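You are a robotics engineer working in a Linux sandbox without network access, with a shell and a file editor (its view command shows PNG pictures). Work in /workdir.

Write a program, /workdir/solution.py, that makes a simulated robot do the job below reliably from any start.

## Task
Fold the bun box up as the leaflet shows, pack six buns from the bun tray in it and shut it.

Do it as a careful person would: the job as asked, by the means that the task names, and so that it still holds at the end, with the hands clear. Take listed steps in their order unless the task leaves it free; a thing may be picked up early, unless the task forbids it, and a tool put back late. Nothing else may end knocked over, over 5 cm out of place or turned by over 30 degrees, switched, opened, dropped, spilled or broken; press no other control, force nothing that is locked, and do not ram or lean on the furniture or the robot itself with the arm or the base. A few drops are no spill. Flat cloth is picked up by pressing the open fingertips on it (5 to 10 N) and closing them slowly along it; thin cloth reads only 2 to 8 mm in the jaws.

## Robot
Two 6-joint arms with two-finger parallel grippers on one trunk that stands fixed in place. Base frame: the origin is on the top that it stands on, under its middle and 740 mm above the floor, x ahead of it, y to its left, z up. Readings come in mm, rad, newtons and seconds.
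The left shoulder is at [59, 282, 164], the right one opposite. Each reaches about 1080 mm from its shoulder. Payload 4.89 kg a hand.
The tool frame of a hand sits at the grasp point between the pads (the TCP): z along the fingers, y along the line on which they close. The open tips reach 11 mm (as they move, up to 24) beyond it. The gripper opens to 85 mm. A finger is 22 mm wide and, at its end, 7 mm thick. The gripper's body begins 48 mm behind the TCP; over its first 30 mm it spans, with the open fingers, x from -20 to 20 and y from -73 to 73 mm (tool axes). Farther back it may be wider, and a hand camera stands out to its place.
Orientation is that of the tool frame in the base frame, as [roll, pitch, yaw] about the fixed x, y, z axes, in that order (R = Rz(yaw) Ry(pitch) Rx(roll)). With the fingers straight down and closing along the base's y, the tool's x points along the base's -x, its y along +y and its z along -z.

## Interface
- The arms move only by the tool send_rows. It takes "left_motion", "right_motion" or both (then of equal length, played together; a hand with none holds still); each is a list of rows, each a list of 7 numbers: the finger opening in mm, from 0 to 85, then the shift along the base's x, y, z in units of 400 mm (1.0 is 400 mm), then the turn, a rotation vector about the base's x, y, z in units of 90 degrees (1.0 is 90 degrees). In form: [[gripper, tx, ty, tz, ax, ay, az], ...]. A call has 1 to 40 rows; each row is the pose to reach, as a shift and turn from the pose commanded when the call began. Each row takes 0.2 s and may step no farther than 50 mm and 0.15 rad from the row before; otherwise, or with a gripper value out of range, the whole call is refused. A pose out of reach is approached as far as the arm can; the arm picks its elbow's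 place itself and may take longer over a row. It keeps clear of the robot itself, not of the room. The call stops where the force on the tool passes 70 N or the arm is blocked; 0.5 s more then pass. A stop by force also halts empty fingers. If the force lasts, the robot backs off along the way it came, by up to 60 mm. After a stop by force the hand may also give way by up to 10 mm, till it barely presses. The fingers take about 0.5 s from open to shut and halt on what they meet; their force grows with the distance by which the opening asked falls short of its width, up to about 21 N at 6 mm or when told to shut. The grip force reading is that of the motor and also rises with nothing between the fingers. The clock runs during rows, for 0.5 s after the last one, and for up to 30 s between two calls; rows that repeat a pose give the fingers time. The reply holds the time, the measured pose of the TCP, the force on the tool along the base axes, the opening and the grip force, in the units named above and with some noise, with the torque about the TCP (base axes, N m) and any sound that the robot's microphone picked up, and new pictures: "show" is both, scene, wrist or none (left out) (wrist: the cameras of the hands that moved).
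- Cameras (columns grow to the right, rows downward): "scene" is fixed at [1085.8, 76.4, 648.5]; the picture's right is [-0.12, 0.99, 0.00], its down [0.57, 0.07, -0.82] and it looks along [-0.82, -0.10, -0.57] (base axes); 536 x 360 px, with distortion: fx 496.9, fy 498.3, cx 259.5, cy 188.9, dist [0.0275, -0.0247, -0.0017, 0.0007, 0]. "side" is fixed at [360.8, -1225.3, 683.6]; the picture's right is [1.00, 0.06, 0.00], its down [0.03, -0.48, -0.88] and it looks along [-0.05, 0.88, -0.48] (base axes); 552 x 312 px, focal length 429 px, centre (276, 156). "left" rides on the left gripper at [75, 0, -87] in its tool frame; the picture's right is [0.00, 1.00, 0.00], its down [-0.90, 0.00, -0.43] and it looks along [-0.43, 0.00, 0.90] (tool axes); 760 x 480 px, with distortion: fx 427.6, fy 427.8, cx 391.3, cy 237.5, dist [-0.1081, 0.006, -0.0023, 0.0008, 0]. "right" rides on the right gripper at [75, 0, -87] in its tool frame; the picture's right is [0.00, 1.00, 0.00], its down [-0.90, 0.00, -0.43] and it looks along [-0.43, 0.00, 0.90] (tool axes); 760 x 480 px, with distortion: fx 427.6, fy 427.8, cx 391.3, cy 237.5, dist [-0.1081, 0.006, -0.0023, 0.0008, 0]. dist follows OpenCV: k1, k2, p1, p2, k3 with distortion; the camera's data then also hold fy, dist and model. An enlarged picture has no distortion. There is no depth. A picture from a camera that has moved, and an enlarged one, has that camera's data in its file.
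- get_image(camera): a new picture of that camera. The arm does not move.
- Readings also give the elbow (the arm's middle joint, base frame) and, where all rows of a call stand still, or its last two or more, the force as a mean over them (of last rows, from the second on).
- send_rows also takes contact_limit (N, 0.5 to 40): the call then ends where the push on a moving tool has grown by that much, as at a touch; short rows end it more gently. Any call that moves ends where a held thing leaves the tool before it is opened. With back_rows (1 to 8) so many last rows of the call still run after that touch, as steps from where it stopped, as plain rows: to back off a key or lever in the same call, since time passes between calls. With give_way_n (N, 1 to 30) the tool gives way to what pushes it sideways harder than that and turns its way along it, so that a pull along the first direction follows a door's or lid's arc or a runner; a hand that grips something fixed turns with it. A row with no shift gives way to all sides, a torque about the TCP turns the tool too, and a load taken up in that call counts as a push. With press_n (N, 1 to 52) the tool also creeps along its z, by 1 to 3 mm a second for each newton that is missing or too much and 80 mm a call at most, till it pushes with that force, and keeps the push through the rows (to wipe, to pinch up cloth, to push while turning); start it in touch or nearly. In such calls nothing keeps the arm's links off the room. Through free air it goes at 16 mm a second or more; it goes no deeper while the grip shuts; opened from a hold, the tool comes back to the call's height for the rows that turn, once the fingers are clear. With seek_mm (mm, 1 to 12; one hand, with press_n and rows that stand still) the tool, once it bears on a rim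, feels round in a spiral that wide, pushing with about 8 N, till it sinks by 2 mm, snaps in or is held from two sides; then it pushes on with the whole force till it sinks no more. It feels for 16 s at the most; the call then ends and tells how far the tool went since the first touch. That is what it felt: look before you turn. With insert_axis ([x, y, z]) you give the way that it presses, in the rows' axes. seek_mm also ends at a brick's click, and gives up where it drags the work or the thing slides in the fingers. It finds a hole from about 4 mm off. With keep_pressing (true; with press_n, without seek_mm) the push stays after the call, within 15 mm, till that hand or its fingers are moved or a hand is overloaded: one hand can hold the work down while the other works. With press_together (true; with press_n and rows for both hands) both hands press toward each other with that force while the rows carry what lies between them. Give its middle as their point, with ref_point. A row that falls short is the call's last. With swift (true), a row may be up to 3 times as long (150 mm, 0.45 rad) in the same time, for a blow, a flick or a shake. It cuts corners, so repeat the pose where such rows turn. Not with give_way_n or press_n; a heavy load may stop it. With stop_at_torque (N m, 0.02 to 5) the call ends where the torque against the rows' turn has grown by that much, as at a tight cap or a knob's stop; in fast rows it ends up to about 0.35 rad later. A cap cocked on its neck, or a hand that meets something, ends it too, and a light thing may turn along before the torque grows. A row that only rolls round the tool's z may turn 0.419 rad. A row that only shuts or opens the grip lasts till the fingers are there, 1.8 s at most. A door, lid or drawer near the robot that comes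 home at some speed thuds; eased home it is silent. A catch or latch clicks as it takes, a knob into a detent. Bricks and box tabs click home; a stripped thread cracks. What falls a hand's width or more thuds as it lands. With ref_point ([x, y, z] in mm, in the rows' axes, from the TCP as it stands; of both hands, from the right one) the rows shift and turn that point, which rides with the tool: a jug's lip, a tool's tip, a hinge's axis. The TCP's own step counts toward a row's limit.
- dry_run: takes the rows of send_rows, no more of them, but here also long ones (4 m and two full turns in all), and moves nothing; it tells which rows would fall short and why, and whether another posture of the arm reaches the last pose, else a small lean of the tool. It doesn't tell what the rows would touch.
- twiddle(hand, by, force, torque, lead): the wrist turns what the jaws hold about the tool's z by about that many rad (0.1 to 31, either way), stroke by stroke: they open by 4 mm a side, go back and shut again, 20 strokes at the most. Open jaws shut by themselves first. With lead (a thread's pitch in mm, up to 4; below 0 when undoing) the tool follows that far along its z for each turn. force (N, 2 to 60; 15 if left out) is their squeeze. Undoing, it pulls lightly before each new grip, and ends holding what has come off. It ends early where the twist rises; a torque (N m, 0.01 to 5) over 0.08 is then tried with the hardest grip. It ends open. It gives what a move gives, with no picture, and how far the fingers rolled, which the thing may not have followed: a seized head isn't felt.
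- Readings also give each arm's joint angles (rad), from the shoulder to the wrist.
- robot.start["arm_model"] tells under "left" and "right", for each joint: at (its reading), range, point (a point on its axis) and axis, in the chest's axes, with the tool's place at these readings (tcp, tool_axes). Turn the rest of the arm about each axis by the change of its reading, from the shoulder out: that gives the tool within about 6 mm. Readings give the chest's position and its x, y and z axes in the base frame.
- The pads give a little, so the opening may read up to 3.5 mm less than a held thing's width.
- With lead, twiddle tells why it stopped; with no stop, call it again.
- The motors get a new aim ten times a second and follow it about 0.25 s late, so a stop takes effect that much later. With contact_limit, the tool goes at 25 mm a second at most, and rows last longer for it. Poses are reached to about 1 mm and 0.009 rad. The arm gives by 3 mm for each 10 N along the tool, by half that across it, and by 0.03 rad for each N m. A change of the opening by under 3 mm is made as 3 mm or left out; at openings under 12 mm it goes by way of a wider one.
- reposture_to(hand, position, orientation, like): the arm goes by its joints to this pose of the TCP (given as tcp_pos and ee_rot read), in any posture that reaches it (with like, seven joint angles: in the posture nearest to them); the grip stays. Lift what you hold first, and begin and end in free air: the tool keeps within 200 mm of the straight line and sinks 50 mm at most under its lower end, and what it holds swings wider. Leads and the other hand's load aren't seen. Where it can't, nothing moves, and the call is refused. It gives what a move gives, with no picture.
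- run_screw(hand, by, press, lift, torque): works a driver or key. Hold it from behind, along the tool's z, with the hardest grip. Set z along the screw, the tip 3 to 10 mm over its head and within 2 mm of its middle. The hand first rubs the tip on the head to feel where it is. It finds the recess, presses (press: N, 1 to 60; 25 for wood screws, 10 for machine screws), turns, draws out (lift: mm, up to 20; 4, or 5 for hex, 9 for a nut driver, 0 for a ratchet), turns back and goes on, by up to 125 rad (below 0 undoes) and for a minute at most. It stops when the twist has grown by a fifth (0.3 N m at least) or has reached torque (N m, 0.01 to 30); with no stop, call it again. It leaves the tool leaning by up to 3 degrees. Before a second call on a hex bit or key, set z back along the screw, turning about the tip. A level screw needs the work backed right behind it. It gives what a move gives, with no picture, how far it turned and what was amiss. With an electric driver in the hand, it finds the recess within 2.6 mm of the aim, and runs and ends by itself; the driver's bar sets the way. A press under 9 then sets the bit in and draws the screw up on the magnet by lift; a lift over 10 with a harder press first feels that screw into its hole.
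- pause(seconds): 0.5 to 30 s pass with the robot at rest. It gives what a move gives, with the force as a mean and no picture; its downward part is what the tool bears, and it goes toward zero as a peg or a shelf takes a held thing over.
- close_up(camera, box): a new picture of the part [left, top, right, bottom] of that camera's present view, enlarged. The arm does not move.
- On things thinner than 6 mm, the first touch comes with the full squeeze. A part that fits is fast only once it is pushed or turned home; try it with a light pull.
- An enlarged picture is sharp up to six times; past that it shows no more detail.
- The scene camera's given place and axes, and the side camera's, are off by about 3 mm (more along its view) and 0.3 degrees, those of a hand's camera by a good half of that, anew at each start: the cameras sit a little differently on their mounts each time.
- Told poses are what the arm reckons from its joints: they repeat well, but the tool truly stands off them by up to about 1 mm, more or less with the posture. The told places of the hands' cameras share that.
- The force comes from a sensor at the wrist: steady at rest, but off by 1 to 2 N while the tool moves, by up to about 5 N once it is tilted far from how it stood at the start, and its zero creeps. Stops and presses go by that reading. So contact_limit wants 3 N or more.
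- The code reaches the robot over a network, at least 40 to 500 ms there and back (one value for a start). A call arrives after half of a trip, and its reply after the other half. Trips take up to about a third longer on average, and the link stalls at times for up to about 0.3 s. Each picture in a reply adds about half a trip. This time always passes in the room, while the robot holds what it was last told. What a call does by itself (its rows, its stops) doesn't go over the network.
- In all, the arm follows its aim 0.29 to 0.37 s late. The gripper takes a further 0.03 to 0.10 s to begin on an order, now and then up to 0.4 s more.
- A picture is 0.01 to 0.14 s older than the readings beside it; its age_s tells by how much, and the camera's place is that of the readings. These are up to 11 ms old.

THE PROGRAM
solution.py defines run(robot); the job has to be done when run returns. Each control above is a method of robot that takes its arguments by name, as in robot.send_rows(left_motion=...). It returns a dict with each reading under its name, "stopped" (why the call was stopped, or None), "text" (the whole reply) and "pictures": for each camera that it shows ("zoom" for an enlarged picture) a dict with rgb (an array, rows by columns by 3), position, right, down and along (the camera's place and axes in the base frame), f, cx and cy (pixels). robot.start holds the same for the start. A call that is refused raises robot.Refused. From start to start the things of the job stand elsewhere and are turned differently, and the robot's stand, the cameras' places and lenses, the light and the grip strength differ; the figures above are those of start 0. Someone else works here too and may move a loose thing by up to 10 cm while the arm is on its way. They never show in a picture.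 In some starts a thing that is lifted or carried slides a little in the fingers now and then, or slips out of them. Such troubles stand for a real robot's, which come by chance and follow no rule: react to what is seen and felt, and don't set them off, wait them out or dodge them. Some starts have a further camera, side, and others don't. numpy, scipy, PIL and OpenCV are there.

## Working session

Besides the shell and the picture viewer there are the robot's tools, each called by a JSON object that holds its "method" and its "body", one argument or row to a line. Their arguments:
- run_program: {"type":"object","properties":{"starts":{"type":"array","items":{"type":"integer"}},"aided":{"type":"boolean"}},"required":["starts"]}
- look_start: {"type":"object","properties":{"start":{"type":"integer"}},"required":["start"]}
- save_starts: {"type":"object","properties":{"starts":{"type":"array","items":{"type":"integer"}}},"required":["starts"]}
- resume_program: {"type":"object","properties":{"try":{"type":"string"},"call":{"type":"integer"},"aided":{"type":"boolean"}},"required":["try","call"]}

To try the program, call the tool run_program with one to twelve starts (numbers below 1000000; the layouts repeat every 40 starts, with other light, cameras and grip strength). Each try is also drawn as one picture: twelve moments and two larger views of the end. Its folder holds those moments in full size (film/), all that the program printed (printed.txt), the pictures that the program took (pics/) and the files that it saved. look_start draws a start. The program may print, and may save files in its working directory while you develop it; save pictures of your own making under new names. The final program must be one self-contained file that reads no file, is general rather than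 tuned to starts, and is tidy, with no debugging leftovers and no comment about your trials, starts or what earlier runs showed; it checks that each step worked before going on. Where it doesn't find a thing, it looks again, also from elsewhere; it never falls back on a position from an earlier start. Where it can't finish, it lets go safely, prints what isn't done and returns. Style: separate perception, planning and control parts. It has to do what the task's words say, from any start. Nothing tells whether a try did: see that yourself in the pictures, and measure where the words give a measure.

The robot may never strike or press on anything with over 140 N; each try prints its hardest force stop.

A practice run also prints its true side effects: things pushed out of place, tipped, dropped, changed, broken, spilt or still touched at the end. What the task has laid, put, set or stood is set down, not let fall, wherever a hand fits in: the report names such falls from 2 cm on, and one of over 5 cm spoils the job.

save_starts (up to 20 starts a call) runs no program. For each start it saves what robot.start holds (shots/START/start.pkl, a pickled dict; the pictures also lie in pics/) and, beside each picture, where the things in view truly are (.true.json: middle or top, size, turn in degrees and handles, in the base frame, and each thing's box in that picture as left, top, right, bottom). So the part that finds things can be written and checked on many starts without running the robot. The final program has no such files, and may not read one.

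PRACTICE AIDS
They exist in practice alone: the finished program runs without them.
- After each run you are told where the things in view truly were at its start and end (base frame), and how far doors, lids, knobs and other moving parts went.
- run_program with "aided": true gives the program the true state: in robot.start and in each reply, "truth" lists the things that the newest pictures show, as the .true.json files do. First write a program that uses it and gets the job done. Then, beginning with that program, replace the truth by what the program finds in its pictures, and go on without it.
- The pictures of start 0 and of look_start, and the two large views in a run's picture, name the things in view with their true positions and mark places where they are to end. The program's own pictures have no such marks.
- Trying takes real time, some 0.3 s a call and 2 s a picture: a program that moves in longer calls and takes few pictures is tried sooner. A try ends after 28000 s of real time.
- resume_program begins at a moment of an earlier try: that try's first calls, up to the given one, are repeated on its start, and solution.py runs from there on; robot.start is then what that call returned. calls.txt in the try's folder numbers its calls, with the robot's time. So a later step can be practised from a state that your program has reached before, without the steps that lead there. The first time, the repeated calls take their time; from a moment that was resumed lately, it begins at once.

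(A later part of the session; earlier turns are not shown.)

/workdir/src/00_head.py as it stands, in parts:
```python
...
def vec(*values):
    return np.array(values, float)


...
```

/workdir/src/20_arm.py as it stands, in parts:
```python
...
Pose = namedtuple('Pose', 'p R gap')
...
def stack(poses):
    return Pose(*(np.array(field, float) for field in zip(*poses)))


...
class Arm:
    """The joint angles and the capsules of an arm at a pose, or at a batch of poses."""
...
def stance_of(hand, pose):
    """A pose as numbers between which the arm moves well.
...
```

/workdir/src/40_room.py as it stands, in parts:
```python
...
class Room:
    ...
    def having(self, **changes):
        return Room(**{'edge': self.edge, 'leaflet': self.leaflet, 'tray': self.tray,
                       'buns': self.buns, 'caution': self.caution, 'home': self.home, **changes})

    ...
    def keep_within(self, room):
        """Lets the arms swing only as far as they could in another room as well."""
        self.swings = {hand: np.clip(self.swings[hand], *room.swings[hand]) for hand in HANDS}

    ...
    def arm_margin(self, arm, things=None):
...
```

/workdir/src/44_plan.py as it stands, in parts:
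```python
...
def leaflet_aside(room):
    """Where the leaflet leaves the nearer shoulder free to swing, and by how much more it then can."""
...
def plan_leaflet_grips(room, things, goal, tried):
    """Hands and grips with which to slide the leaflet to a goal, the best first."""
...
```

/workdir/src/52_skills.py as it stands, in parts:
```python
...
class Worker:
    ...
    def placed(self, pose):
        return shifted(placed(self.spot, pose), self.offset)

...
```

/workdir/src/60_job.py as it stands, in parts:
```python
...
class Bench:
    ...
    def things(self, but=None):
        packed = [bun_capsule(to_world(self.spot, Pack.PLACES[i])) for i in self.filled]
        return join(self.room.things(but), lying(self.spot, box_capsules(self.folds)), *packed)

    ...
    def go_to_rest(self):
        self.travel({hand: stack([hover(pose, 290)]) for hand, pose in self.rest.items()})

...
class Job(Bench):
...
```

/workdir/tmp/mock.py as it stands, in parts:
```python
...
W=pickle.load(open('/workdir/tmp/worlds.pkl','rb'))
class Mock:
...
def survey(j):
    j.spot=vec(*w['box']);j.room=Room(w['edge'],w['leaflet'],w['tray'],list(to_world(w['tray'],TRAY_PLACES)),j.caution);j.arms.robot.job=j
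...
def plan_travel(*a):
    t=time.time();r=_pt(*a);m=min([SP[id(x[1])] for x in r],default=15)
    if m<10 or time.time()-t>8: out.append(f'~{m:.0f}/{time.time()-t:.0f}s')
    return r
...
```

```bash
cd /workdir && cat src/40_room.py; grep -n "class LeafletGrip" -A45 src/42_ways.py; ls runs/067_start449 runs/067_start449/* | head -60
```

```text
# ---------------------------------------------------------------- planning: the room

TABLE_DEPTH = 890
ARMS_APART = 8
MAP_STEP = 3
PASSING_OUT, PASSING_HEIGHTS = (280, 310, 340, 420, 520, 620), (150, 210, 280, 350)


def grown(group, by):
    return group._replace(r=group.r + by)


def middle_of(group):
    return Capsules((2 * group.a + group.b) / 3, (group.a + 2 * group.b) / 3, group.r)


def lying(spot, group):
    return Capsules(to_world(spot, group.a), to_world(spot, group.b), group.r)


def rectangle_distance(spot, points, middle, half):
    beyond = abs(to_local(spot, points)[..., :2] - middle) - half
    return norm(np.maximum(beyond, 0)) + np.minimum(beyond.max(-1), 0)


def leaflet_distance(spot, points):
    return rectangle_distance(spot, points, (0, 100), (LEAFLET_HALF_WIDTH, 100))


def box_capsules(folds):
    """The edges and diagonals of the panels that stand off the table, in the box frame."""
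    items = [((0, 0, -50), (0, 0, -50), 0)]
    for name, frame in panel_frames(folds).items():
        corners = on_panel(frame, PANELS[name].outline)
        if corners[:, 2].max() > 8 and name != 'rim':
            items += [(corners[i - 1], corners[i], 2) for i in range(len(corners))]
            items += [(corners[i], corners[i + 2], 2) for i in range(2)]
    return capsules(*items)


def box_points(*shapes):
    """Points along the box's edges in each of these shapes, in the box frame."""
    points = np.vstack([on_panel(frame, np.vstack([along_outline(PANELS[name].outline, 35)[0],
                                                   PANELS[name].outline]))
                        for folds in shapes for name, frame in panel_frames(folds).items()])
    return points[np.unique(np.round(points / (12, 12, 45) + (0, 0, 0.4)), axis=0,
                            return_index=True)[1]]


def bun_capsule(bun):
    return capsules((bun + 10 * UP, bun + 10 * UP, BUN_RADIUS + 3))


class Caution:
    """What is kept free round the robot's body and between the arms; more once that was too little."""

    def __init__(self):
        extra = KEPT_FREE[:, None] + ARMS_APART / 2 + np.zeros(len(KEPT_FREE))
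        extra[:HAND + 1, HAND + 1] += 16
        self.usual = np.float32(extra + extra.T)
        self.to_body, self.to_arm = 0, self.usual

    def is_raised(self):
        return self.to_body > 0 or (self.to_arm > self.usual).any()

    def relax(self, kept=0):
        """Keeps only this part of what was learnt."""
        self.to_body, self.to_arm = kept * self.to_body, self.usual + kept * (self.to_arm - self.usual)

    def learn(self, blocked):
        if 'other arm' not in str(blocked):
            self.to_body += 8
            return
        margins = distances(*blocked.bodies) - self.to_arm
        margins[HAND + 1:, HAND + 1:] = np.inf
        more = np.where(margins < margins.min() + 10, np.maximum(margins, 0) + 14, 0)
        self.to_arm = self.to_arm + np.maximum(more, more.T)

    def between(self, one, two):
        """The margin between two arms; `two` may hold several poses."""
        return (distances(one, two) - np.tile(self.to_arm, len(two.r) // len(ARM_RADII))).min((-1, -2))


class Room:
    """What the arms and the box have to keep clear of. A margin below 0 is too close."""

    def __init__(self, edge, leaflet, tray, buns, caution, home=None):
        """`home` is the leaflet's own place, which is kept free while it stands elsewhere."""
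        self.edge, self.leaflet, self.tray, self.buns = edge, leaflet, tray, buns
        self.caution, self.home = caution, leaflet if home is None else home
        across = LEAFLET_HALF_WIDTH - 10
        self.board = lying(leaflet, capsules(*[(*on_leaflet([(-across, v), (across, v)]), 42)
                                               for v in np.linspace(20, LEAFLET_LENGTH - 15, 6)]))
        self.free = self.free_maps()
        self.swings = dict.fromkeys(HANDS, (-180, 180))
        self.swings = {hand: self.swing_range(hand) for hand in HANDS}

    def having(self, **changes):
        return Room(**{'edge': self.edge, 'leaflet': self.leaflet, 'tray': self.tray,
                       'buns': self.buns, 'caution': self.caution, 'home': self.home, **changes})

    def swing_range(self, hand):
        """How far an arm can swing to each side before the room stops it."""
        for inward in (10, 30, 50):
            stances = np.array([[[(way * bearing - SIDE[hand] * inward, out, height, 0, 0, 0)
                                  for bearing in range(0, 160, 2)]
                                 for out, height in itertools.product(PASSING_OUT, PASSING_HEIGHTS)]
                                for way in (-1, 1)], float)
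            arm = Arm(hand, posed(hand, stances, 0))
            passed = arm.swing[np.minimum.accumulate(self.arm_margin(arm), -1) > 0]
            if len(passed):
                break
        return passed.min(initial=0), passed.max(initial=0)

    def keep_within(self, room):
        """Lets the arms swing only as far as they could in another room as well."""
        self.swings = {hand: np.clip(self.swings[hand], *room.swings[hand]) for hand in HANDS}

    def inside(self, points):
        """How far points lie in from the table's front edge."""
        return to_local(self.edge, points)[..., 1]

    def on_tray(self, bun):
        return rectangle_distance(self.tray, bun, 0, TRAY_HALF) < 0

    def things(self, but=None):
        """The tray, the buns and the leaflet, as what a hand may not touch; but for one of them.

        The fingers that take a bun from the tray stay above its rim.
        """
        things = [bun_capsule(bun) for bun in self.buns if bun is not but]
        if but is None or but is self.board or not self.on_tray(but):
            rim = vec(*(TRAY_HALF - 4), 6) * [(1, 1, 1), (1, -1, 1), (-1, -1, 1), (-1, 1, 1)]
            things.append(lying(self.tray, capsules(*[(rim[i - 1], rim[i], 11) for i in range(4)])))
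        return join(*things, *[self.board] * (but is not self.board))

    def leaflet_margin(self, body):
        """How far the shoulder and the upper arm are from the leaflet and the room behind it."""
        up = body.b[..., 1, :] - body.a[..., 1, :]
        points = [body.a[..., 0, :], body.b[..., 0, :], body.a[..., 1, :] + up / 6,
                  body.a[..., 1, :] + up / 3]
        x, y, z = np.moveaxis(to_local(self.leaflet, points), -1, 0)
        outside = np.stack([z * sin(LEAFLET_LEAN) - y * cos(LEAFLET_LEAN),
                            abs(x) - LEAFLET_HALF_WIDTH,
                            y * sin(LEAFLET_LEAN) + z * cos(LEAFLET_LEAN) - LEAFLET_LENGTH], -1)
        return (norm(np.maximum(outside, 0)) + np.minimum(outside.max(-1), 0)).min(0) - 62

    def arm_margin(self, arm, things=None):
        body = arm.body
        depth = np.maximum(self.inside(body.a), self.inside(body.b)) + body.r
        height = (np.minimum(body.a[..., 2], body.b[..., 2]) - body.r)[..., WRIST:FINGERS]
        fixed = join(grown(MAST, 10), grown(PEDESTAL[other(arm.hand)], 20))
        low, high = self.swings[arm.hand]
        return np.minimum.reduce([
            8 * np.minimum(arm.swing - low, high - arm.swing) + 10,
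            arm.own_margin() - 6 - self.caution.to_body / 2,
            clearance(some(body, slice(2, None)), fixed) - self.caution.to_body,
            clearance(middle_of(some(body, [WRIST - 1])), MAST) - 56 - self.caution.to_body,
            TABLE_DEPTH - 15 - depth.max(-1), height.min(-1), self.leaflet_margin(body),
            clearance(some(body, slice(2, HAND)), self.board),
            clearance(some(body, slice(HAND, None)), things or self.things())])

    def free_maps(self):
        """From above: the margin of card that lies flat, stands as a wall, or stands higher.

        Flat card slides under the robot's feet.
        """
        at = table_grid(0, MAP_STEP)
        flat = np.minimum.reduce([
            rectangle_distance(self.tray, at, 0, TRAY_HALF) - 8, TABLE_DEPTH - 20 - self.inside(at),
            leaflet_distance(self.leaflet, at) - 25, leaflet_distance(self.home, at) - 25])
        base = np.minimum(*(norm(at[..., :2] - shoulder[:2]) for shoulder in SHOULDER.values()))
        mast = [norm(at - x * X) - radius for x, radius in ((30, 45), (0, 60), (-60, 70))]
        wall = np.minimum.reduce([flat, *mast, base - 88])
        return np.stack([flat, wall, np.minimum(wall, base - 215)])

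    def box_margin(self, spots, points):
        """The margin of the box's points at each of the spots."""
        at = (points[:, 0] + 1j * points[:, 1]) * np.exp(1j * np.radians(spots[:, 2:]))
        cells = [np.clip(np.int_((part + spots[:, i:i + 1] - TABLE_LOW[i]) / MAP_STEP),
                         0, self.free.shape[1 + i] - 1) for i, part in enumerate((at.real, at.imag))]
        return self.free[(np.digitize(points[:, 2], (5, 90)), *cells)].min(1) - self.caution.to_body / 2

    def support(self, spots, points):
        """How far the outermost of these points of the box frame lies inside the table's edge."""
        at = dot(yaw_matrix(spots[:, 2])[:, None], np.asarray(points, float)[..., None, :])
        return self.inside(at + (spots * (1, 1, 0))[:, None]).min(-1)
224:class LeafletGrip(Way):
225-    """The jaws pinch the leaflet's top edge; the poses are in the leaflet's frame.
226-
227-    To keep off the wall the hand slants along the edge, and stands more upright than the board.
228-    """
229-
230-    def __init__(self, slant, across, upright, flip):
231-        along, up = on_leaflet([(sin(slant), -cos(slant)), (0, 1)]) @ turn(X, upright).T
232-        tip = on_leaflet([(across, LEAFLET_LENGTH - 8 - 18 * cos(slant))])[0]
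233-        self.down = tip_at(tip, tool_axes(along, flip * np.cross(X, up)))._replace(gap=66)
234-        self.poses = stack([shifted(self.down, 85 * UP), self.down])
235-        self.slant, self.cost = slant, upright ** 2 / 16 + slant ** 2 / 80 + abs(across) / 20
236-
237-
238-class Backstop(Way):
239-    """The corner of a shut fingertip stands behind the back wall."""
240-
241-    AHEAD = 16  # the box may slide under the push on its lid; it is pushed on to this far ahead
242-
243-    def __init__(self, flip, back, lean):
244-        self.R = turn(X, -back) @ tool_axes(leaning(X, lean), flip * Y)
245-        self.wall = vec(0, 74 + 7 * cos(back), 41)
246-        self.poses = stack([hover(self.at(45), 150), self.at(45), self.at(-self.AHEAD)])
247-        self.cost = abs(lean) + back - 30
248-
249-    def at(self, behind):
250-        return tip_at(self.wall + behind * Y, self.R)
251-
252-
253-class Step:
254-    """The ways to work and to hold for one step, and which of them go together."""
255-
256-    def __init__(self, name, works, holds, before, after, between=()):
257-        self.name, self.works, self.after = name, works, {**before, **after}
258-        self.points = box_points(before, self.after, *({**before, **shape} for shape in between))
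259-        walls = join(box_capsules(before), box_capsules(self.after))
260-        self.holds = [hold for hold in holds if not isinstance(hold, Hold)
261-                      or clearance(hand_capsules(hold.poses), walls).min() > 6]
262-        if self.holds:
263-            self.holding = stack([hold.poses for hold in self.holds])
264-            self.pairs = [self.partners(work) for work in works]
265-
266-    def partners(self, work):
267-        holding = hand_capsules(self.holding)
268-        apart = [clearance(holding, hand_capsules(Pose(*pose))).min(1) for pose in zip(*work.poses)]
269-        fits = np.min(apart[work.alone:], 0) > ARMS_APART
runs/067_start449/calls.txt
runs/067_start449/film.png
runs/067_start449/log.txt
runs/067_start449/look001.pkl
runs/067_start449/look002.pkl
runs/067_start449/look003.pkl
runs/067_start449/look004.pkl
runs/067_start449/look005.pkl
runs/067_start449/look006.pkl
runs/067_start449/look007.pkl
runs/067_start449/look008.pkl
runs/067_start449/look009.pkl
runs/067_start449/look010.pkl
runs/067_start449/look011.pkl
runs/067_start449/look012.pkl
runs/067_start449/look013.pkl
runs/067_start449/look014.pkl
runs/067_start449/look015.pkl
runs/067_start449/look016.pkl
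runs/067_start449/look017.pkl
runs/067_start449/look018.pkl
runs/067_start449/look019.pkl
runs/067_start449/look020.pkl
runs/067_start449/look021.pkl
runs/067_start449/look022.pkl
runs/067_start449/look023.pkl
runs/067_start449/look024.pkl
runs/067_start449/look025.pkl
runs/067_start449/look026.pkl
runs/067_start449/look027.pkl
runs/067_start449/look028.pkl
runs/067_start449/look029.pkl
runs/067_start449/look030.pkl
runs/067_start449/look031.pkl
runs/067_start449/look032.pkl
runs/067_start449/look033.pkl
runs/067_start449/look034.pkl
runs/067_start449/look035.pkl
runs/067_start449/printed.txt
runs/067_start449/solution.py

runs/067_start449:
calls.txt
film
film.png
log.txt
look001.pkl
look002.pkl
look003.pkl
look004.pkl
look005.pkl
look006.pkl
look007.pkl
look008.pkl
look009.pkl
look010.pkl
look011.pkl
look012.pkl
look013.pkl
look014.pkl
```

View /workdir/runs/067_start449/film.png

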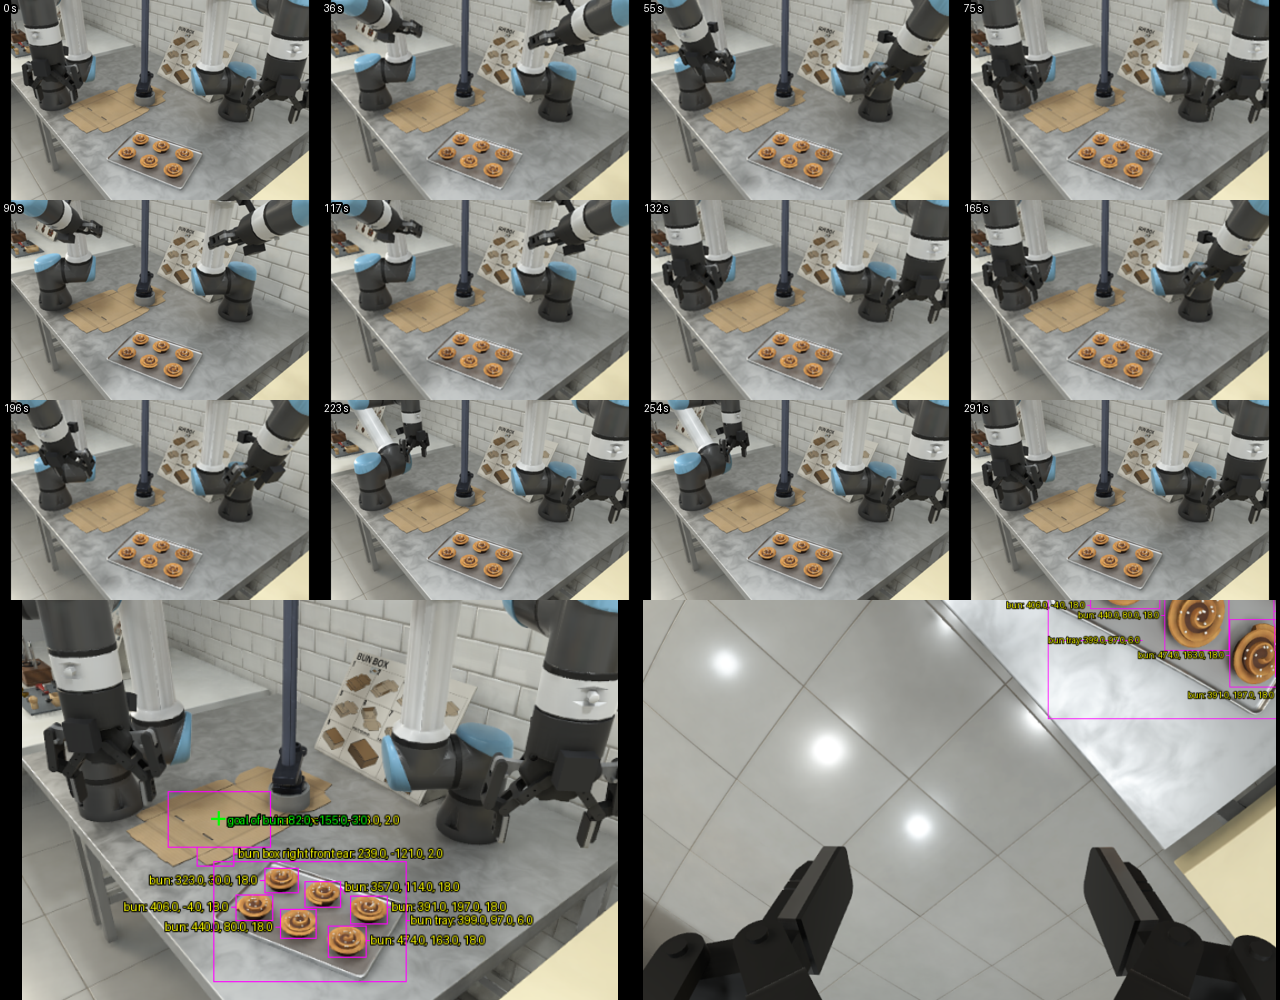

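```bash
cd /workdir && cat tmp/mock.py; cat tmp/all.sh; cat src/46_route.py; grep -n "def slide_edge" -A32 src/52_skills.py
```

```text
import sys,glob,pickle,time,traceback
for f in sorted(glob.glob('/workdir/src/*.py')): exec(compile(open(f).read(),f,'exec'),globals())
np.set_printoptions(precision=0,suppress=True,linewidth=200)
W=pickle.load(open('/workdir/tmp/worlds.pkl','rb'))
class Mock:
    class Refused(Exception): pass
    def __init__(s,n):
        s.r=dict(pickle.load(open(f'/workdir/shots/{n}/start.pkl','rb')));s.start=dict(s.r);s.rows=0;s.calls=0;s.worst=[];s.job=None
    def pose(s,h): return Pose(vec(*s.r[h+'_tcp_pos']),Rotation.from_euler('xyz',s.r[h+'_ee_rot']).as_matrix(),max(0,s.r[h+'_finger_gap']))
    def send_rows(s,**k):
        h='left' if 'left_motion' in k else 'right';M=np.array(k[h+'_motion']);p=s.pose(h);s.rows+=len(M);s.calls+=1
        assert len(M)<=40
        P=Pose(p.p+M[:,1:4]*400,Rotation.from_rotvec(M[:,4:]*np.pi/2).as_matrix()@p.R,M[:,0])
        a=Arm(h,P);o=Caution().between(a.body,Arm(other(h),s.pose(other(h))).body).min()+8
        m=s.job.room.arm_margin(a,capsules(((0,0,-99),(0,0,-99),1))).min()
        if min(o,m)<-3: s.worst.append(f"{'/'.join([f.name for f in traceback.extract_stack()[:-1] if f.name not in ('call','move','fly')][-2:])}:{h[0]}:{o:.0f},{m:.0f}")
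        s.r={**s.r,h+'_tcp_pos':P.p[-1],h+'_ee_rot':Rotation.from_matrix(P.R[-1]).as_euler('xyz'),h+'_finger_gap':M[-1,0],'text':'heard: click','stopped':None}
        return s.r
    def pause(s,seconds): s.rows+=seconds*5;return s.r
def survey(j):
    j.spot=vec(*w['box']);j.room=Room(w['edge'],w['leaflet'],w['tray'],list(to_world(w['tray'],TRAY_PLACES)),j.caution);j.arms.robot.job=j
Job.survey=survey
Job.find_box=lambda j,*a,**k:([],Fit(j.spot,a[0] if a else j.folds,1,1))
Job.find_leaflet=lambda j:j.go_to_rest()
shows_bun=lambda *a:1
Job.fit=lambda j,*a:Fit(j.spot,j.folds,1,1)
shows_rather=lambda *a:1
find_buns=lambda *a:list(job.room.buns)+[to_world(job.spot,Pack.PLACES[i]*(1,1,0)) for i in job.filled]
Arms.views=lambda *a:[None]
Arms.holds=lambda *a:True
Worker.bear_on_edge=lambda w,way:w.lower(way.start)
Worker.snap_in=lambda w,way:setattr(w.arms,'heard','click')
Mock.dry_run=lambda s,**k:{'text':''}
Arms.force=lambda *a:np.zeros(3)
Arms.press=lambda *a,**k:None
_g=Arms.grip
Arms.grip=lambda a,h,g:max(_g(a,h,g),3)
_sl=Job.slide_leaflet
def sl(j,goal): out.append(f'L{norm(goal[:2]-j.room.leaflet[:2]):.0f}');_sl(j,goal)
Job.slide_leaflet=sl
MOST_TRIES=3
def short(n): return ''.join(w[0] for w in n.split())+(n[-3] if 'wing' in n else n[1] if ' ' not in n else '')
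_c=Job.carry
def carry(j,hand,grip,path): out.append(f">{hand[0]}{'t' if grip.lean else ''}({path[-1][0]:.0f},{path[-1][1]:.0f},{wrap(path[-1][2]):.0f})");_c(j,hand,grip,path)
Job.carry=carry
_r=Job.get_ready
def ready(j):
    c=_r(j);out.append(f"{short(c.step.name)}{c.hand[0].upper()}");return c
Job.get_ready=ready
_h=Job.hand_over
Job.hand_over=lambda j:(out.append('H'+str([(b.round(),list(j.bun_grips(b))) for b in j.room.buns])),_h(j))[1]
_pr=plan_route;_pt=plan_travel;SP={}
def plan_route(*a):
    r=_pr(*a);SP[id(r[0])]=r[1];return r
def plan_travel(*a):
    t=time.time();r=_pt(*a);m=min([SP[id(x[1])] for x in r],default=15)
    if m<10 or time.time()-t>8: out.append(f'~{m:.0f}/{time.time()-t:.0f}s')
    return r
_m=Job.make_plan
Job.make_plan=lambda j:(out.append('P'),_m(j))[1]
import builtins
def print(*a): out.append('['+' '.join(map(str,a))+']')
if __name__=='__main__':
  for n in map(int,sys.argv[1:]):
    w=W[n];R=Mock(n);out=[];t=time.time();job=Job(R)
    try: job.work();job.tidy_up()
    except Trouble as e: out.append('FAIL '+str(e))
    except Exception: out.append(traceback.format_exc())
    builtins.print(n,' '.join(out),f'| {R.calls} calls {R.rows/5+R.calls*.8:.0f}s sim, {time.time()-t:.0f}s cpu',R.worst,flush=True)
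export OMP_NUM_THREADS=1 OPENBLAS_NUM_THREADS=1
cd /workdir; S=$1; shift; A=();B=(); i=0
for n in ${@:-$(seq 0 39)}; do if ((i++%2)); then B+=($n); else A+=($n); fi; done
python3 $S ${A[@]} > tmp/o0.txt 2>&1 & python3 $S ${B[@]} > tmp/o1.txt 2>&1; wait; cat tmp/o0.txt tmp/o1.txt | sort -s -n -k1,1
# ---------------------------------------------------------------- planning: routes through the air

ROUTE_STEP = vec(40, 40, 40, 0.1, 0.1, 6)  # of the TCP in three directions, the tilts and the roll
ROOMY, TIGHT = 15, 10  # margins of a route; a tight one is a last resort, and is taken slowly


def along_route(corners, slowness=1):
    """Stances close enough together to be rows. The arm gets time to reach each corner."""
    stances = [corners[0]]
    for one, two in zip(corners, corners[1:]):
        change = (two - one) / ROUTE_STEP
        change[0] *= np.radians(max(one[1], two[1]))
        turned = norm(change[3:5]) + abs(change[5]) + abs(two[0] - one[0]) / ROUTE_STEP[5]
        count = slowness * int(np.ceil(max(norm(change[:3]), 0.8 * turned) - 0.01))
        stances += list(np.linspace(one, two, count + 1)[1:]) + [two] * (count > 0)
    return np.array(stances)


def detours(one, two, random):
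    """Corners of routes from one stance to another, the plainest first."""
    yield [one, two]
    routes = []
    for height, out in itertools.product((0, *PASSING_HEIGHTS), (0, *PASSING_OUT)):
        lifted = [np.r_[end[:2], max(end[2], height), end[3:]] for end in (one, two)]
        passing = [vec(end[0], out, *end[2:3], 0, 0, end[5]) if out else end for end in lifted]
        routes.append([one, lifted[0], *passing, lifted[1], two])
        for roll in (one[5], two[5], 0):
            routes.append([one, lifted[0], *(np.r_[end[:5], roll] for end in passing), lifted[1], two])
    yield from sorted(routes, key=lambda corners: len(along_route(corners)))
    for _ in range(150):
        vias = [vec(end[0], 450, 270, 0, 0, 0) + vec(25, 170, 110, 0.4, 0.4, 140)
                * random.uniform(-1, 1, 6) for end in (one, two)]
        yield [one, *vias, two]


def plan_route(room, things, hand, start, goal, obstacle, random):
    """The poses that take a hand past the other arm, which stands still, and their margin.

    A margin of 0 says that there is no way. Near its ends a route may be as tight as they are.
    """
    def margins(poses):
        arm = Arm(hand, poses)
        return np.array([room.arm_margin(arm, things), 0.7 * room.caution.between(arm.body, obstacle)])

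    ends, best = margins(stack([start._replace(gap=goal.gap), goal])), (None, 0)
    for corners in detours(stance_of(hand, start), stance_of(hand, goal), random):
        if ends[:, 1].min() < -12 or best[1] >= ROOMY:
            break
        for slowness in (1, 3):
            poses = posed(hand, along_route(corners, slowness), goal.gap)
            margin, gained = margins(poses), 3 / slowness * np.arange(len(poses.gap))
            least = np.minimum(ends[:, :1] + gained, ends[:, 1:] + np.maximum(gained[::-1] - 3, 0)) - 3
            spare = np.where(margin < np.minimum(least, ROOMY), margin, ROOMY).min()
            if not best[1] < spare < TIGHT:
                break
        if spare > best[1]:
            best = [Pose(*pose) for pose in zip(*poses)][1:] + [goal], spare
    return best


def parking(room, things, hand, pose, busy):
    """Poses in which an arm is well out of the way of `busy`, the nearest first."""
    now = stance_of(hand, pose)
    stances = np.array([(bearing, out, height, 0, 0, np.clip(now[5], -120, 120))
                        for bearing in range(-135, 136, 15) for out in (380, 500)
                        for height in (220, 330)], float)
    poses = posed(hand, stances, pose.gap)
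    arm = Arm(hand, poses)
    apart = room.caution.between(arm.body, busy)
    costs = ([len(along_route([now, stance])) for stance in stances] - np.minimum(apart, 150) / 20
             + tight(apart - 12))
    free = (room.arm_margin(arm, things) > 15) & (apart > 0)
    return [rows_of(poses, i) for i in np.argsort(costs) if free[i]]


def swept(hand, poses):
    """The capsules of an arm at all of these poses."""
    body = Arm(hand, poses).body
    count = body.a[..., 0, 0].size
    return Capsules(body.a.reshape(-1, 3), body.b.reshape(-1, 3), np.tile(body.r, count))


def plan_travel(room, things, now, goals, coming, random):
    """Legs (hand, poses), one after the other, that take each hand to the first of its goal poses.

    A hand without goals makes way for all of the other's, and for the things that are `coming`.
    """
    def legs(stops, to_beat):
        at, found, least = dict(now), [], ROOMY
        for hand, goal in stops:
            if goal is not at[hand] and least > to_beat:
                obstacle = Arm(other(hand), at[other(hand)]).body
                route, margin = plan_route(room, things, hand, at[hand], goal, obstacle, random)
                found, least = found + [(hand, route)], min(least, margin)
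            at[hand] = goal
        return found, least

    ends = {hand: [rows_of(poses, 0)] for hand, poses in goals.items()}
    for idle in set(HANDS) - set(goals):
        busy, body = swept(other(idle), goals[other(idle)]), Arm(idle, now[idle]).body
        clear = room.caution.between(body, busy) > 22 and all(
            clearance(some(body, slice(WRIST, None)), thing) > 15 for thing in coming)
        places = parking(room, join(things, *coming), idle, now[idle], busy)
        ends[idle] = [now[idle]] * int(clear) + places[:12:3]
    pairs = [dict(zip(HANDS, pair)) for pair in itertools.product(*(ends[hand] for hand in HANDS))]
    plans = [[(first, pair[first]), (other(first), pair[other(first)])]
             for pair in pairs for first in HANDS]
    for stops in plans[:2 * len(pairs)]:
        (first, goal), (second, _) = stops
        busy = swept(first, stack([now[first], goal]))
        plans += [[(second, aside)] + stops
                  for aside in parking(room, things, second, now[second], busy)[:15:5]]
    best = (None, 0)
    for stops in plans:
        if best[1] < TIGHT:
            best = max(best, legs(stops, best[1]), key=lambda option: option[1])
    if not best[1]:
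        raise NoRoom('no way for the arms')
    return best[0]


def plan_waiting(room, things, hand, goal, busy, obstacle, random):
    """Where a hand can wait clear of `busy`, and its route from there to a goal."""
    best = (None, None, 0)
    for pose in parking(room, things, hand, goal, busy)[:10]:
        if best[2] < TIGHT:
            best = max(best, (pose, *plan_route(room, things, hand, pose, goal, obstacle, random)),
                       key=lambda option: option[2])
    if not best[2]:
        raise Trouble('no way for the second hand')
    return best[:2]
86:    def slide_edge(self, way, goal):
87-        """Goes down until the jaws are round the leaflet's edge, takes it to a spot and lets it go."""
88-        try:
89-            if self.move([way.down], 5, contact_limit=4):
90-                raise Trouble('a finger met the leaflet')
91-            if not 0.3 < self.arms.grip(self.hand, 0) < 25:
92-                raise Trouble('the jaws did not get the leaflet')
93-            self.spot = goal
94-            self.move([way.down._replace(gap=0)] * 2, 8)
95-        finally:
96-            self.arms.grip(self.hand, way.down.gap)
97-            self.arms.fly(self.hand, [hover(self.arms.aim[self.hand], way.poses.p[0, 2])], 20)
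98-
99-    def swing(self, way):
100-        """Folds a flat panel up and past its place, from where it springs back."""
101-        self.bear_on_edge(way)
102-        angles = np.r_[0, 2, 5, 9, 14:way.peak:23j, way.peak]
103-        self.move([way.at(angle, way.radius - 3 - min(angle, 30) / 30) for angle in angles], 6)
104-        if way.peak > 120:
105-            self.arms.wait(SET_TIME)
106-        back = [way.at(angle, way.radius - 3) for angle in np.linspace(way.peak, 100, 6)]
107-        self.move(back + [way.at(100, way.radius + 10)], 12)
108-
109-    def turn_ear(self, way):
110-        self.lower(way.at(way.BEHIND))
111-        self.move([way.at(angle) for angle in np.r_[way.BEHIND:way.PEAK:29j, way.PEAK]], 9)
112-        self.arms.wait(SET_TIME)
113-        self.move([way.at(angle) for angle in np.r_[way.PEAK:way.CLEAR:7j, way.CLEAR]], 15)
114-
115-    def lock_front(self, way):
116-        """Raises the front wall, rolls its top over the ears and pushes the tabs into their slots."""
117-        self.bear_on_edge(way)
118-        self.move([way.raised(angle) for angle in np.r_[0, 1.5, 3, 5, 7:45:10j]], 9)
```

```bash
cd /workdir && cat > tmp/t9.py <<'E'
import sys
sys.argv=sys.argv[:1]
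__name__='x'
exec(open('/workdir/tmp/mock.py').read())
P=builtins.print
w=W[9];P(w)
for name,w in (('true',W[9]),('seen',dict(box=vec(82.1,-157.8,51.4),edge=vec(307.8,-306.3,45.1),leaflet=vec(-174.1,167.9,42.6),tray=vec(398,94,158)))):
    R=Mock(9);out=[];job=Job(R);job.survey()
    goal,gain=leaflet_aside(job.room);P(name,job.room.swings,goal,gain,job.room.having(leaflet=goal).swings)
    job.go_to_rest()
    job.room.keep_within(job.room.having(leaflet=goal))
    t=time.time()
    gs=plan_leaflet_grips(job.room,job.things(job.room.board),goal,job.tried)
    P(len(gs),time.time()-t)
    for hand,g in gs:
        ms=[each.arm_margin(Arm(hand,placed(each.leaflet,g.poses)),job.things(job.room.board)) for each in (job.room,job.room.having(leaflet=goal))]
        poses = [pose for spot in (job.room.leaflet, goal) for pose in zip(*placed(spot, g.poses))]
        t=time.time()
        try: plan_travel(job.room,job.things(),job.arms.aim,{hand:stack(poses)},(),job.random);r='ok'
        except NoRoom as e: r=str(e)
        P(hand,g.slant,g.cost,g.down.p,ms,r,round(time.time()-t),stance_of(hand,Pose(*poses[0])))
E
OMP_NUM_THREADS=1 python3 tmp/t9.py
```

```text
{'box': array([  84., -156.,   51.]), 'tray': array([390.,  98., 156.]), 'leaflet': array([-178.,  171.,   43.]), 'edge': array([ 299., -305.,   44.]), 'start': {'left': (array([473., 302., 329.]), array([[-1., -0., -0.],
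       [-0.,  1.,  0.],
       [-0.,  0., -1.]]), 85.2), 'right': (array([ 542., -145.,  337.]), array([[-1.,  0.,  0.],
       [ 0.,  1.,  0.],
       [ 0.,  0., -1.]]), 85.2)}}
true {'left': (np.float64(-45.58447269509153), np.float64(104.42913358211095)), 'right': (np.float64(-153.46756014247237), np.float64(144.91733378725593))} [-255.   99.   43.] 44.0 {'left': (np.float64(-89.58447269509152), np.float64(104.42913358211095)), 'right': (np.float64(-153.46756014247237), np.float64(144.91733378725593))}
3 1.4869911670684814
right 35 82.125 [-149.  129.  264.] [array([-3., -3.]), array([-5., -5.])] ok 1 [127. 728. 349.   0.  -1.  97.]
right 20 74.8125 [-203.  128.  265.] [array([-8., -2.]), array([-5., -5.])] ok 2 [131. 723. 350.   0.  -0.  97.]
right 45 89.875 [-107.  130.  264.] [array([-5., -3.]), array([-6., -6.])] ok 1 [123. 735. 349.   0.  -1.  99.]
seen {'left': (np.float64(-43.495390290824126), np.float64(104.42913358211095)), 'right': (np.float64(-153.46756014247237), np.float64(144.91733378725593))} [-251.   97.   43.] 46.0890824042674 {'left': (np.float64(-89.58447269509152), np.float64(104.42913358211095)), 'right': (np.float64(-153.46756014247237), np.float64(144.91733378725593))}
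0 1.2697250843048096
```

```bash
cd /workdir && cat src/20_arm.py; ls runs | grep -E "start(9|49|89|129|169|209|249|289|329|369|409)$"
```

```text
# ---------------------------------------------------------------- model: the arms

Pose = namedtuple('Pose', 'p R gap')
Capsules = namedtuple('Capsules', 'a b r')

SIDE = {'left': 1, 'right': -1}
SHOULDER = {hand: vec(60, 420 * side, 164) for hand, side in SIDE.items()}
UPPER_ARM, FOREARM, WRIST_OFFSET, WRIST_LINK, WRIST_TO_TCP = 425, 392.2, 133.3, 100, 242
CAMERA_TILT = 25.5

# The capsules of an arm: shoulder, upper arm, elbow, forearm, two wrist links, and from HAND on
# the hand's body, palm, camera, two knuckles and, from FINGERS on, two fingers.
ARM_RADII = vec(66, 52, 58, 42, 48, 41, 40, 22, 21, 11, 11, 11, 11)
KEPT_FREE = vec(21, 24, 42, 12, 17, 0, 4, 0, 0, 0, 0, 0, 0)  # by the controller, between the arms
WRIST, HAND, FINGERS = 4, 6, 11


def capsules(*items):
    a, b, r = zip(*items)
    return Capsules(np.array(a, float), np.array(b, float), np.array(r, float))


def join(*groups):
    return Capsules(*(np.concatenate(field) for field in zip(*groups)))


def some(group, index):
    return Capsules(group.a[..., index, :], group.b[..., index, :], group.r[index])


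MAST = capsules(((25, 0, 20), (-200, 0, 900), 22), ((0, 0, 0), (0, 0, 25), 50),
                ((15, 0, 70), (-90, 0, 70), 35))
PEDESTAL = {hand: capsules((at - 164 * UP, at, 76)) for hand, at in SHOULDER.items()}


def distances(one, two):
    """From each capsule of one group to each of another; both may come in batches."""
    a, u, b, v = (np.asarray(part, np.float32)
                  for part in (one.a, one.b - one.a, two.a, two.b - two.a))

    def pairs(p, q):
        return np.tensordot(p, q, (-1, -1)) if q.ndim == 2 else p @ q.swapaxes(-1, -2)

    uu, vv = dot(u, u)[..., None] + 1e-3, dot(v, v)[..., None, :] + 1e-3
    uv, uw = pairs(u, v), dot(u, a)[..., None] - pairs(u, b)
    vw = pairs(a, v) - dot(v, b)[..., None, :]
    ww = dot(a, a)[..., None] + dot(b, b)[..., None, :] - 2 * pairs(a, b)
    s = np.clip((uv * vw - vv * uw) / (1.00001 * uu * vv - uv * uv), 0, 1)
    t = np.clip((uv * s + vw) / vv, 0, 1)
    s = np.clip((uv * t - uw) / uu, 0, 1)
    apart = np.sqrt(abs(ww + s * (s * uu + 2 * (uw - t * uv)) + t * (t * vv - 2 * vw)))
    return apart - np.float32(one.r[:, None] + two.r)


def clearance(one, two):
    return distances(one, two).min((-1, -2))


def tip_reach(gap):
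    """How far the fingertips stand out beyond the TCP at this opening."""
    return 24 + 57.15 * (np.sqrt(1 - (np.asarray(gap) / 114.3 - 0.0924) ** 2) - 0.9957)


def tool_axes(along, closing):
    z = unit(along)
    y = unit(closing - z * dot(closing, z))
    return np.column_stack([np.cross(y, z), y, z])


def tip_at(point, R, gap=0):
    return Pose(point - R[:, 2] * tip_reach(gap), R, gap)


def shifted(pose, by):
    return pose._replace(p=pose.p + by)


def stack(poses):
    return Pose(*(np.array(field, float) for field in zip(*poses)))


def placed(spot, pose):
    """Poses given in the box frame, in the base frame; a batch of spots adds a first axis."""
    spot = np.asarray(spot, float)
    spot = spot.reshape(spot.shape[:-1] + (1,) * np.ndim(pose.gap) + (3,))
    M = yaw_matrix(spot[..., 2])
    p = dot(M, pose.p[..., None, :]) + spot * vec(1, 1, 0)
    return Pose(p, M @ pose.R, pose.gap + 0 * p[..., 0])


def hand_segments(pose):
    """The two ends of each capsule from HAND on."""
    p, (x, y, z) = pose.p, np.moveaxis(pose.R, -1, 0)
    gap = np.asarray(pose.gap, float)[..., None]
    wide = gap / 85
    ends = [(p - 255 * z, p - 135 * z), (p - 76 * z - 22 * y, p - 76 * z + 22 * y),
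            (p + 82 * x - 98 * z, p + 45 * x - 116 * z)]
    ends += [(p + s * (52 + 13 * wide) * y - (62 + 22 * wide) * z,
              p + s * (22 + 44 * wide) * y - (26 + 12 * wide) * z) for s in (1, -1)]
    ends += [(p + s * (gap / 2 + 4) * y - (45 + 5 * wide) * z,
              p + s * (gap / 2 + 2) * y + (tip_reach(gap) - 10) * z) for s in (1, -1)]
    return ends


def as_capsules(ends, radii):
    return Capsules(*(np.stack(np.broadcast_arrays(*field), -2) for field in zip(*ends)), radii)


def hand_capsules(pose):
    return as_capsules(hand_segments(pose), ARM_RADII[HAND:])


def wrist_axes(hand, p, z):
    """The wrist's centre from the shoulder, the arm's plane and the axis of the fifth joint."""
    side = SIDE[hand]
    wrist = p - WRIST_TO_TCP * z - SHOULDER[hand]
    out = np.maximum(norm(wrist[..., :2]), WRIST_OFFSET + 1)
    swing = np.degrees(np.arctan2(wrist[..., 1], wrist[..., 0])
                       + side * np.arcsin(WRIST_OFFSET / out))
    ahead = heading(swing)
    inward = side * np.cross(ahead, UP)
    return wrist, swing, ahead, inward, side * unit(np.cross(inward, z))


class Arm:
    """The joint angles and the capsules of an arm at a pose, or at a batch of poses."""

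    def __init__(self, hand, pose):
        z, x = pose.R[..., 2], pose.R[..., 0]
        wrist, self.swing, ahead, inward, fifth = wrist_axes(hand, pose.p, z)
        span = wrist - WRIST_LINK * fifth
        far, high = dot(span, ahead), span[..., 2]
        self.bend = np.degrees(np.arccos(np.clip(
            (far ** 2 + high ** 2 - UPPER_ARM ** 2 - FOREARM ** 2) / (2 * UPPER_ARM * FOREARM),
            -1, 1)))
        self.lean = np.degrees(np.arctan2(far, high) - np.arctan2(
            FOREARM * sin(self.bend), UPPER_ARM + FOREARM * cos(self.bend)))
        self.roll = np.degrees(np.arctan2(dot(np.cross(fifth, x), z), -dot(fifth, x)))
        base = SHOULDER[hand]
        elbow = base + UPPER_ARM * (ahead * sin(self.lean)[..., None]
                                    + UP * cos(self.lean)[..., None])
        centre = base + wrist
        first = centre - WRIST_LINK * fifth - WRIST_OFFSET * inward
        ends = [(base + 38 * inward, base + 150 * inward),
                (base + 138 * inward, elbow + 138 * inward),
                (elbow + 20 * inward, elbow + 145 * inward), (elbow, first),
                (first, first + 110 * inward), (centre - 122 * fifth, centre)]
        self.hand = hand
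        self.body = as_capsules(ends + hand_segments(pose), ARM_RADII)

    def own_margin(self):
        """How far the arm is from its joints' ends and from its own pedestal and shoulder."""
        joints = np.minimum.reduce([2 * (168 - abs(self.roll)), 3 * (160 - self.bend),
                                    self.bend - 15, 160 - abs(self.swing)])
        return np.minimum.reduce([
            joints,
            clearance(some(self.body, slice(WRIST, None)), PEDESTAL[self.hand]) - 16,
            clearance(some(self.body, slice(WRIST + 1, None)), some(self.body, slice(2))) - 20])


def rolled(hand, p, z, roll):
    """The tool's axes, given its z and the angle of the last joint."""
    fifth = wrist_axes(hand, p, z)[4]
    x = np.cross(z, fifth) * sin(roll)[..., None] - fifth * cos(roll)[..., None]
    return np.stack([x, np.cross(z, x), z], -1)


def stance_of(hand, pose):
    """A pose as numbers between which the arm moves well.

    They are the TCP's bearing and distance from the shoulder, its height, two tilts and the roll.
    """
    out = pose.p - SHOULDER[hand]
    bearing = np.degrees(np.arctan2(out[1], out[0]))
    tilts = (pose.R[:, 2] @ yaw_matrix(bearing))[:2]
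    return vec(bearing, norm(out[:2]), pose.p[2], *tilts, Arm(hand, pose).roll)


def posed(hand, stances, gap):
    bearing, out, height, ahead, aside, roll = np.moveaxis(stances, -1, 0)
    p = SHOULDER[hand] * (1, 1, 0) + out[..., None] * heading(bearing) + height[..., None] * UP
    z = np.stack([ahead, aside, -np.sqrt(1 - ahead ** 2 - aside ** 2)], -1)
    z = dot(yaw_matrix(bearing), z[..., None, :])
    return Pose(p, rolled(hand, p, z, roll), gap + 0 * roll)
053_start9
058_start249
061_start249
062_start249
```

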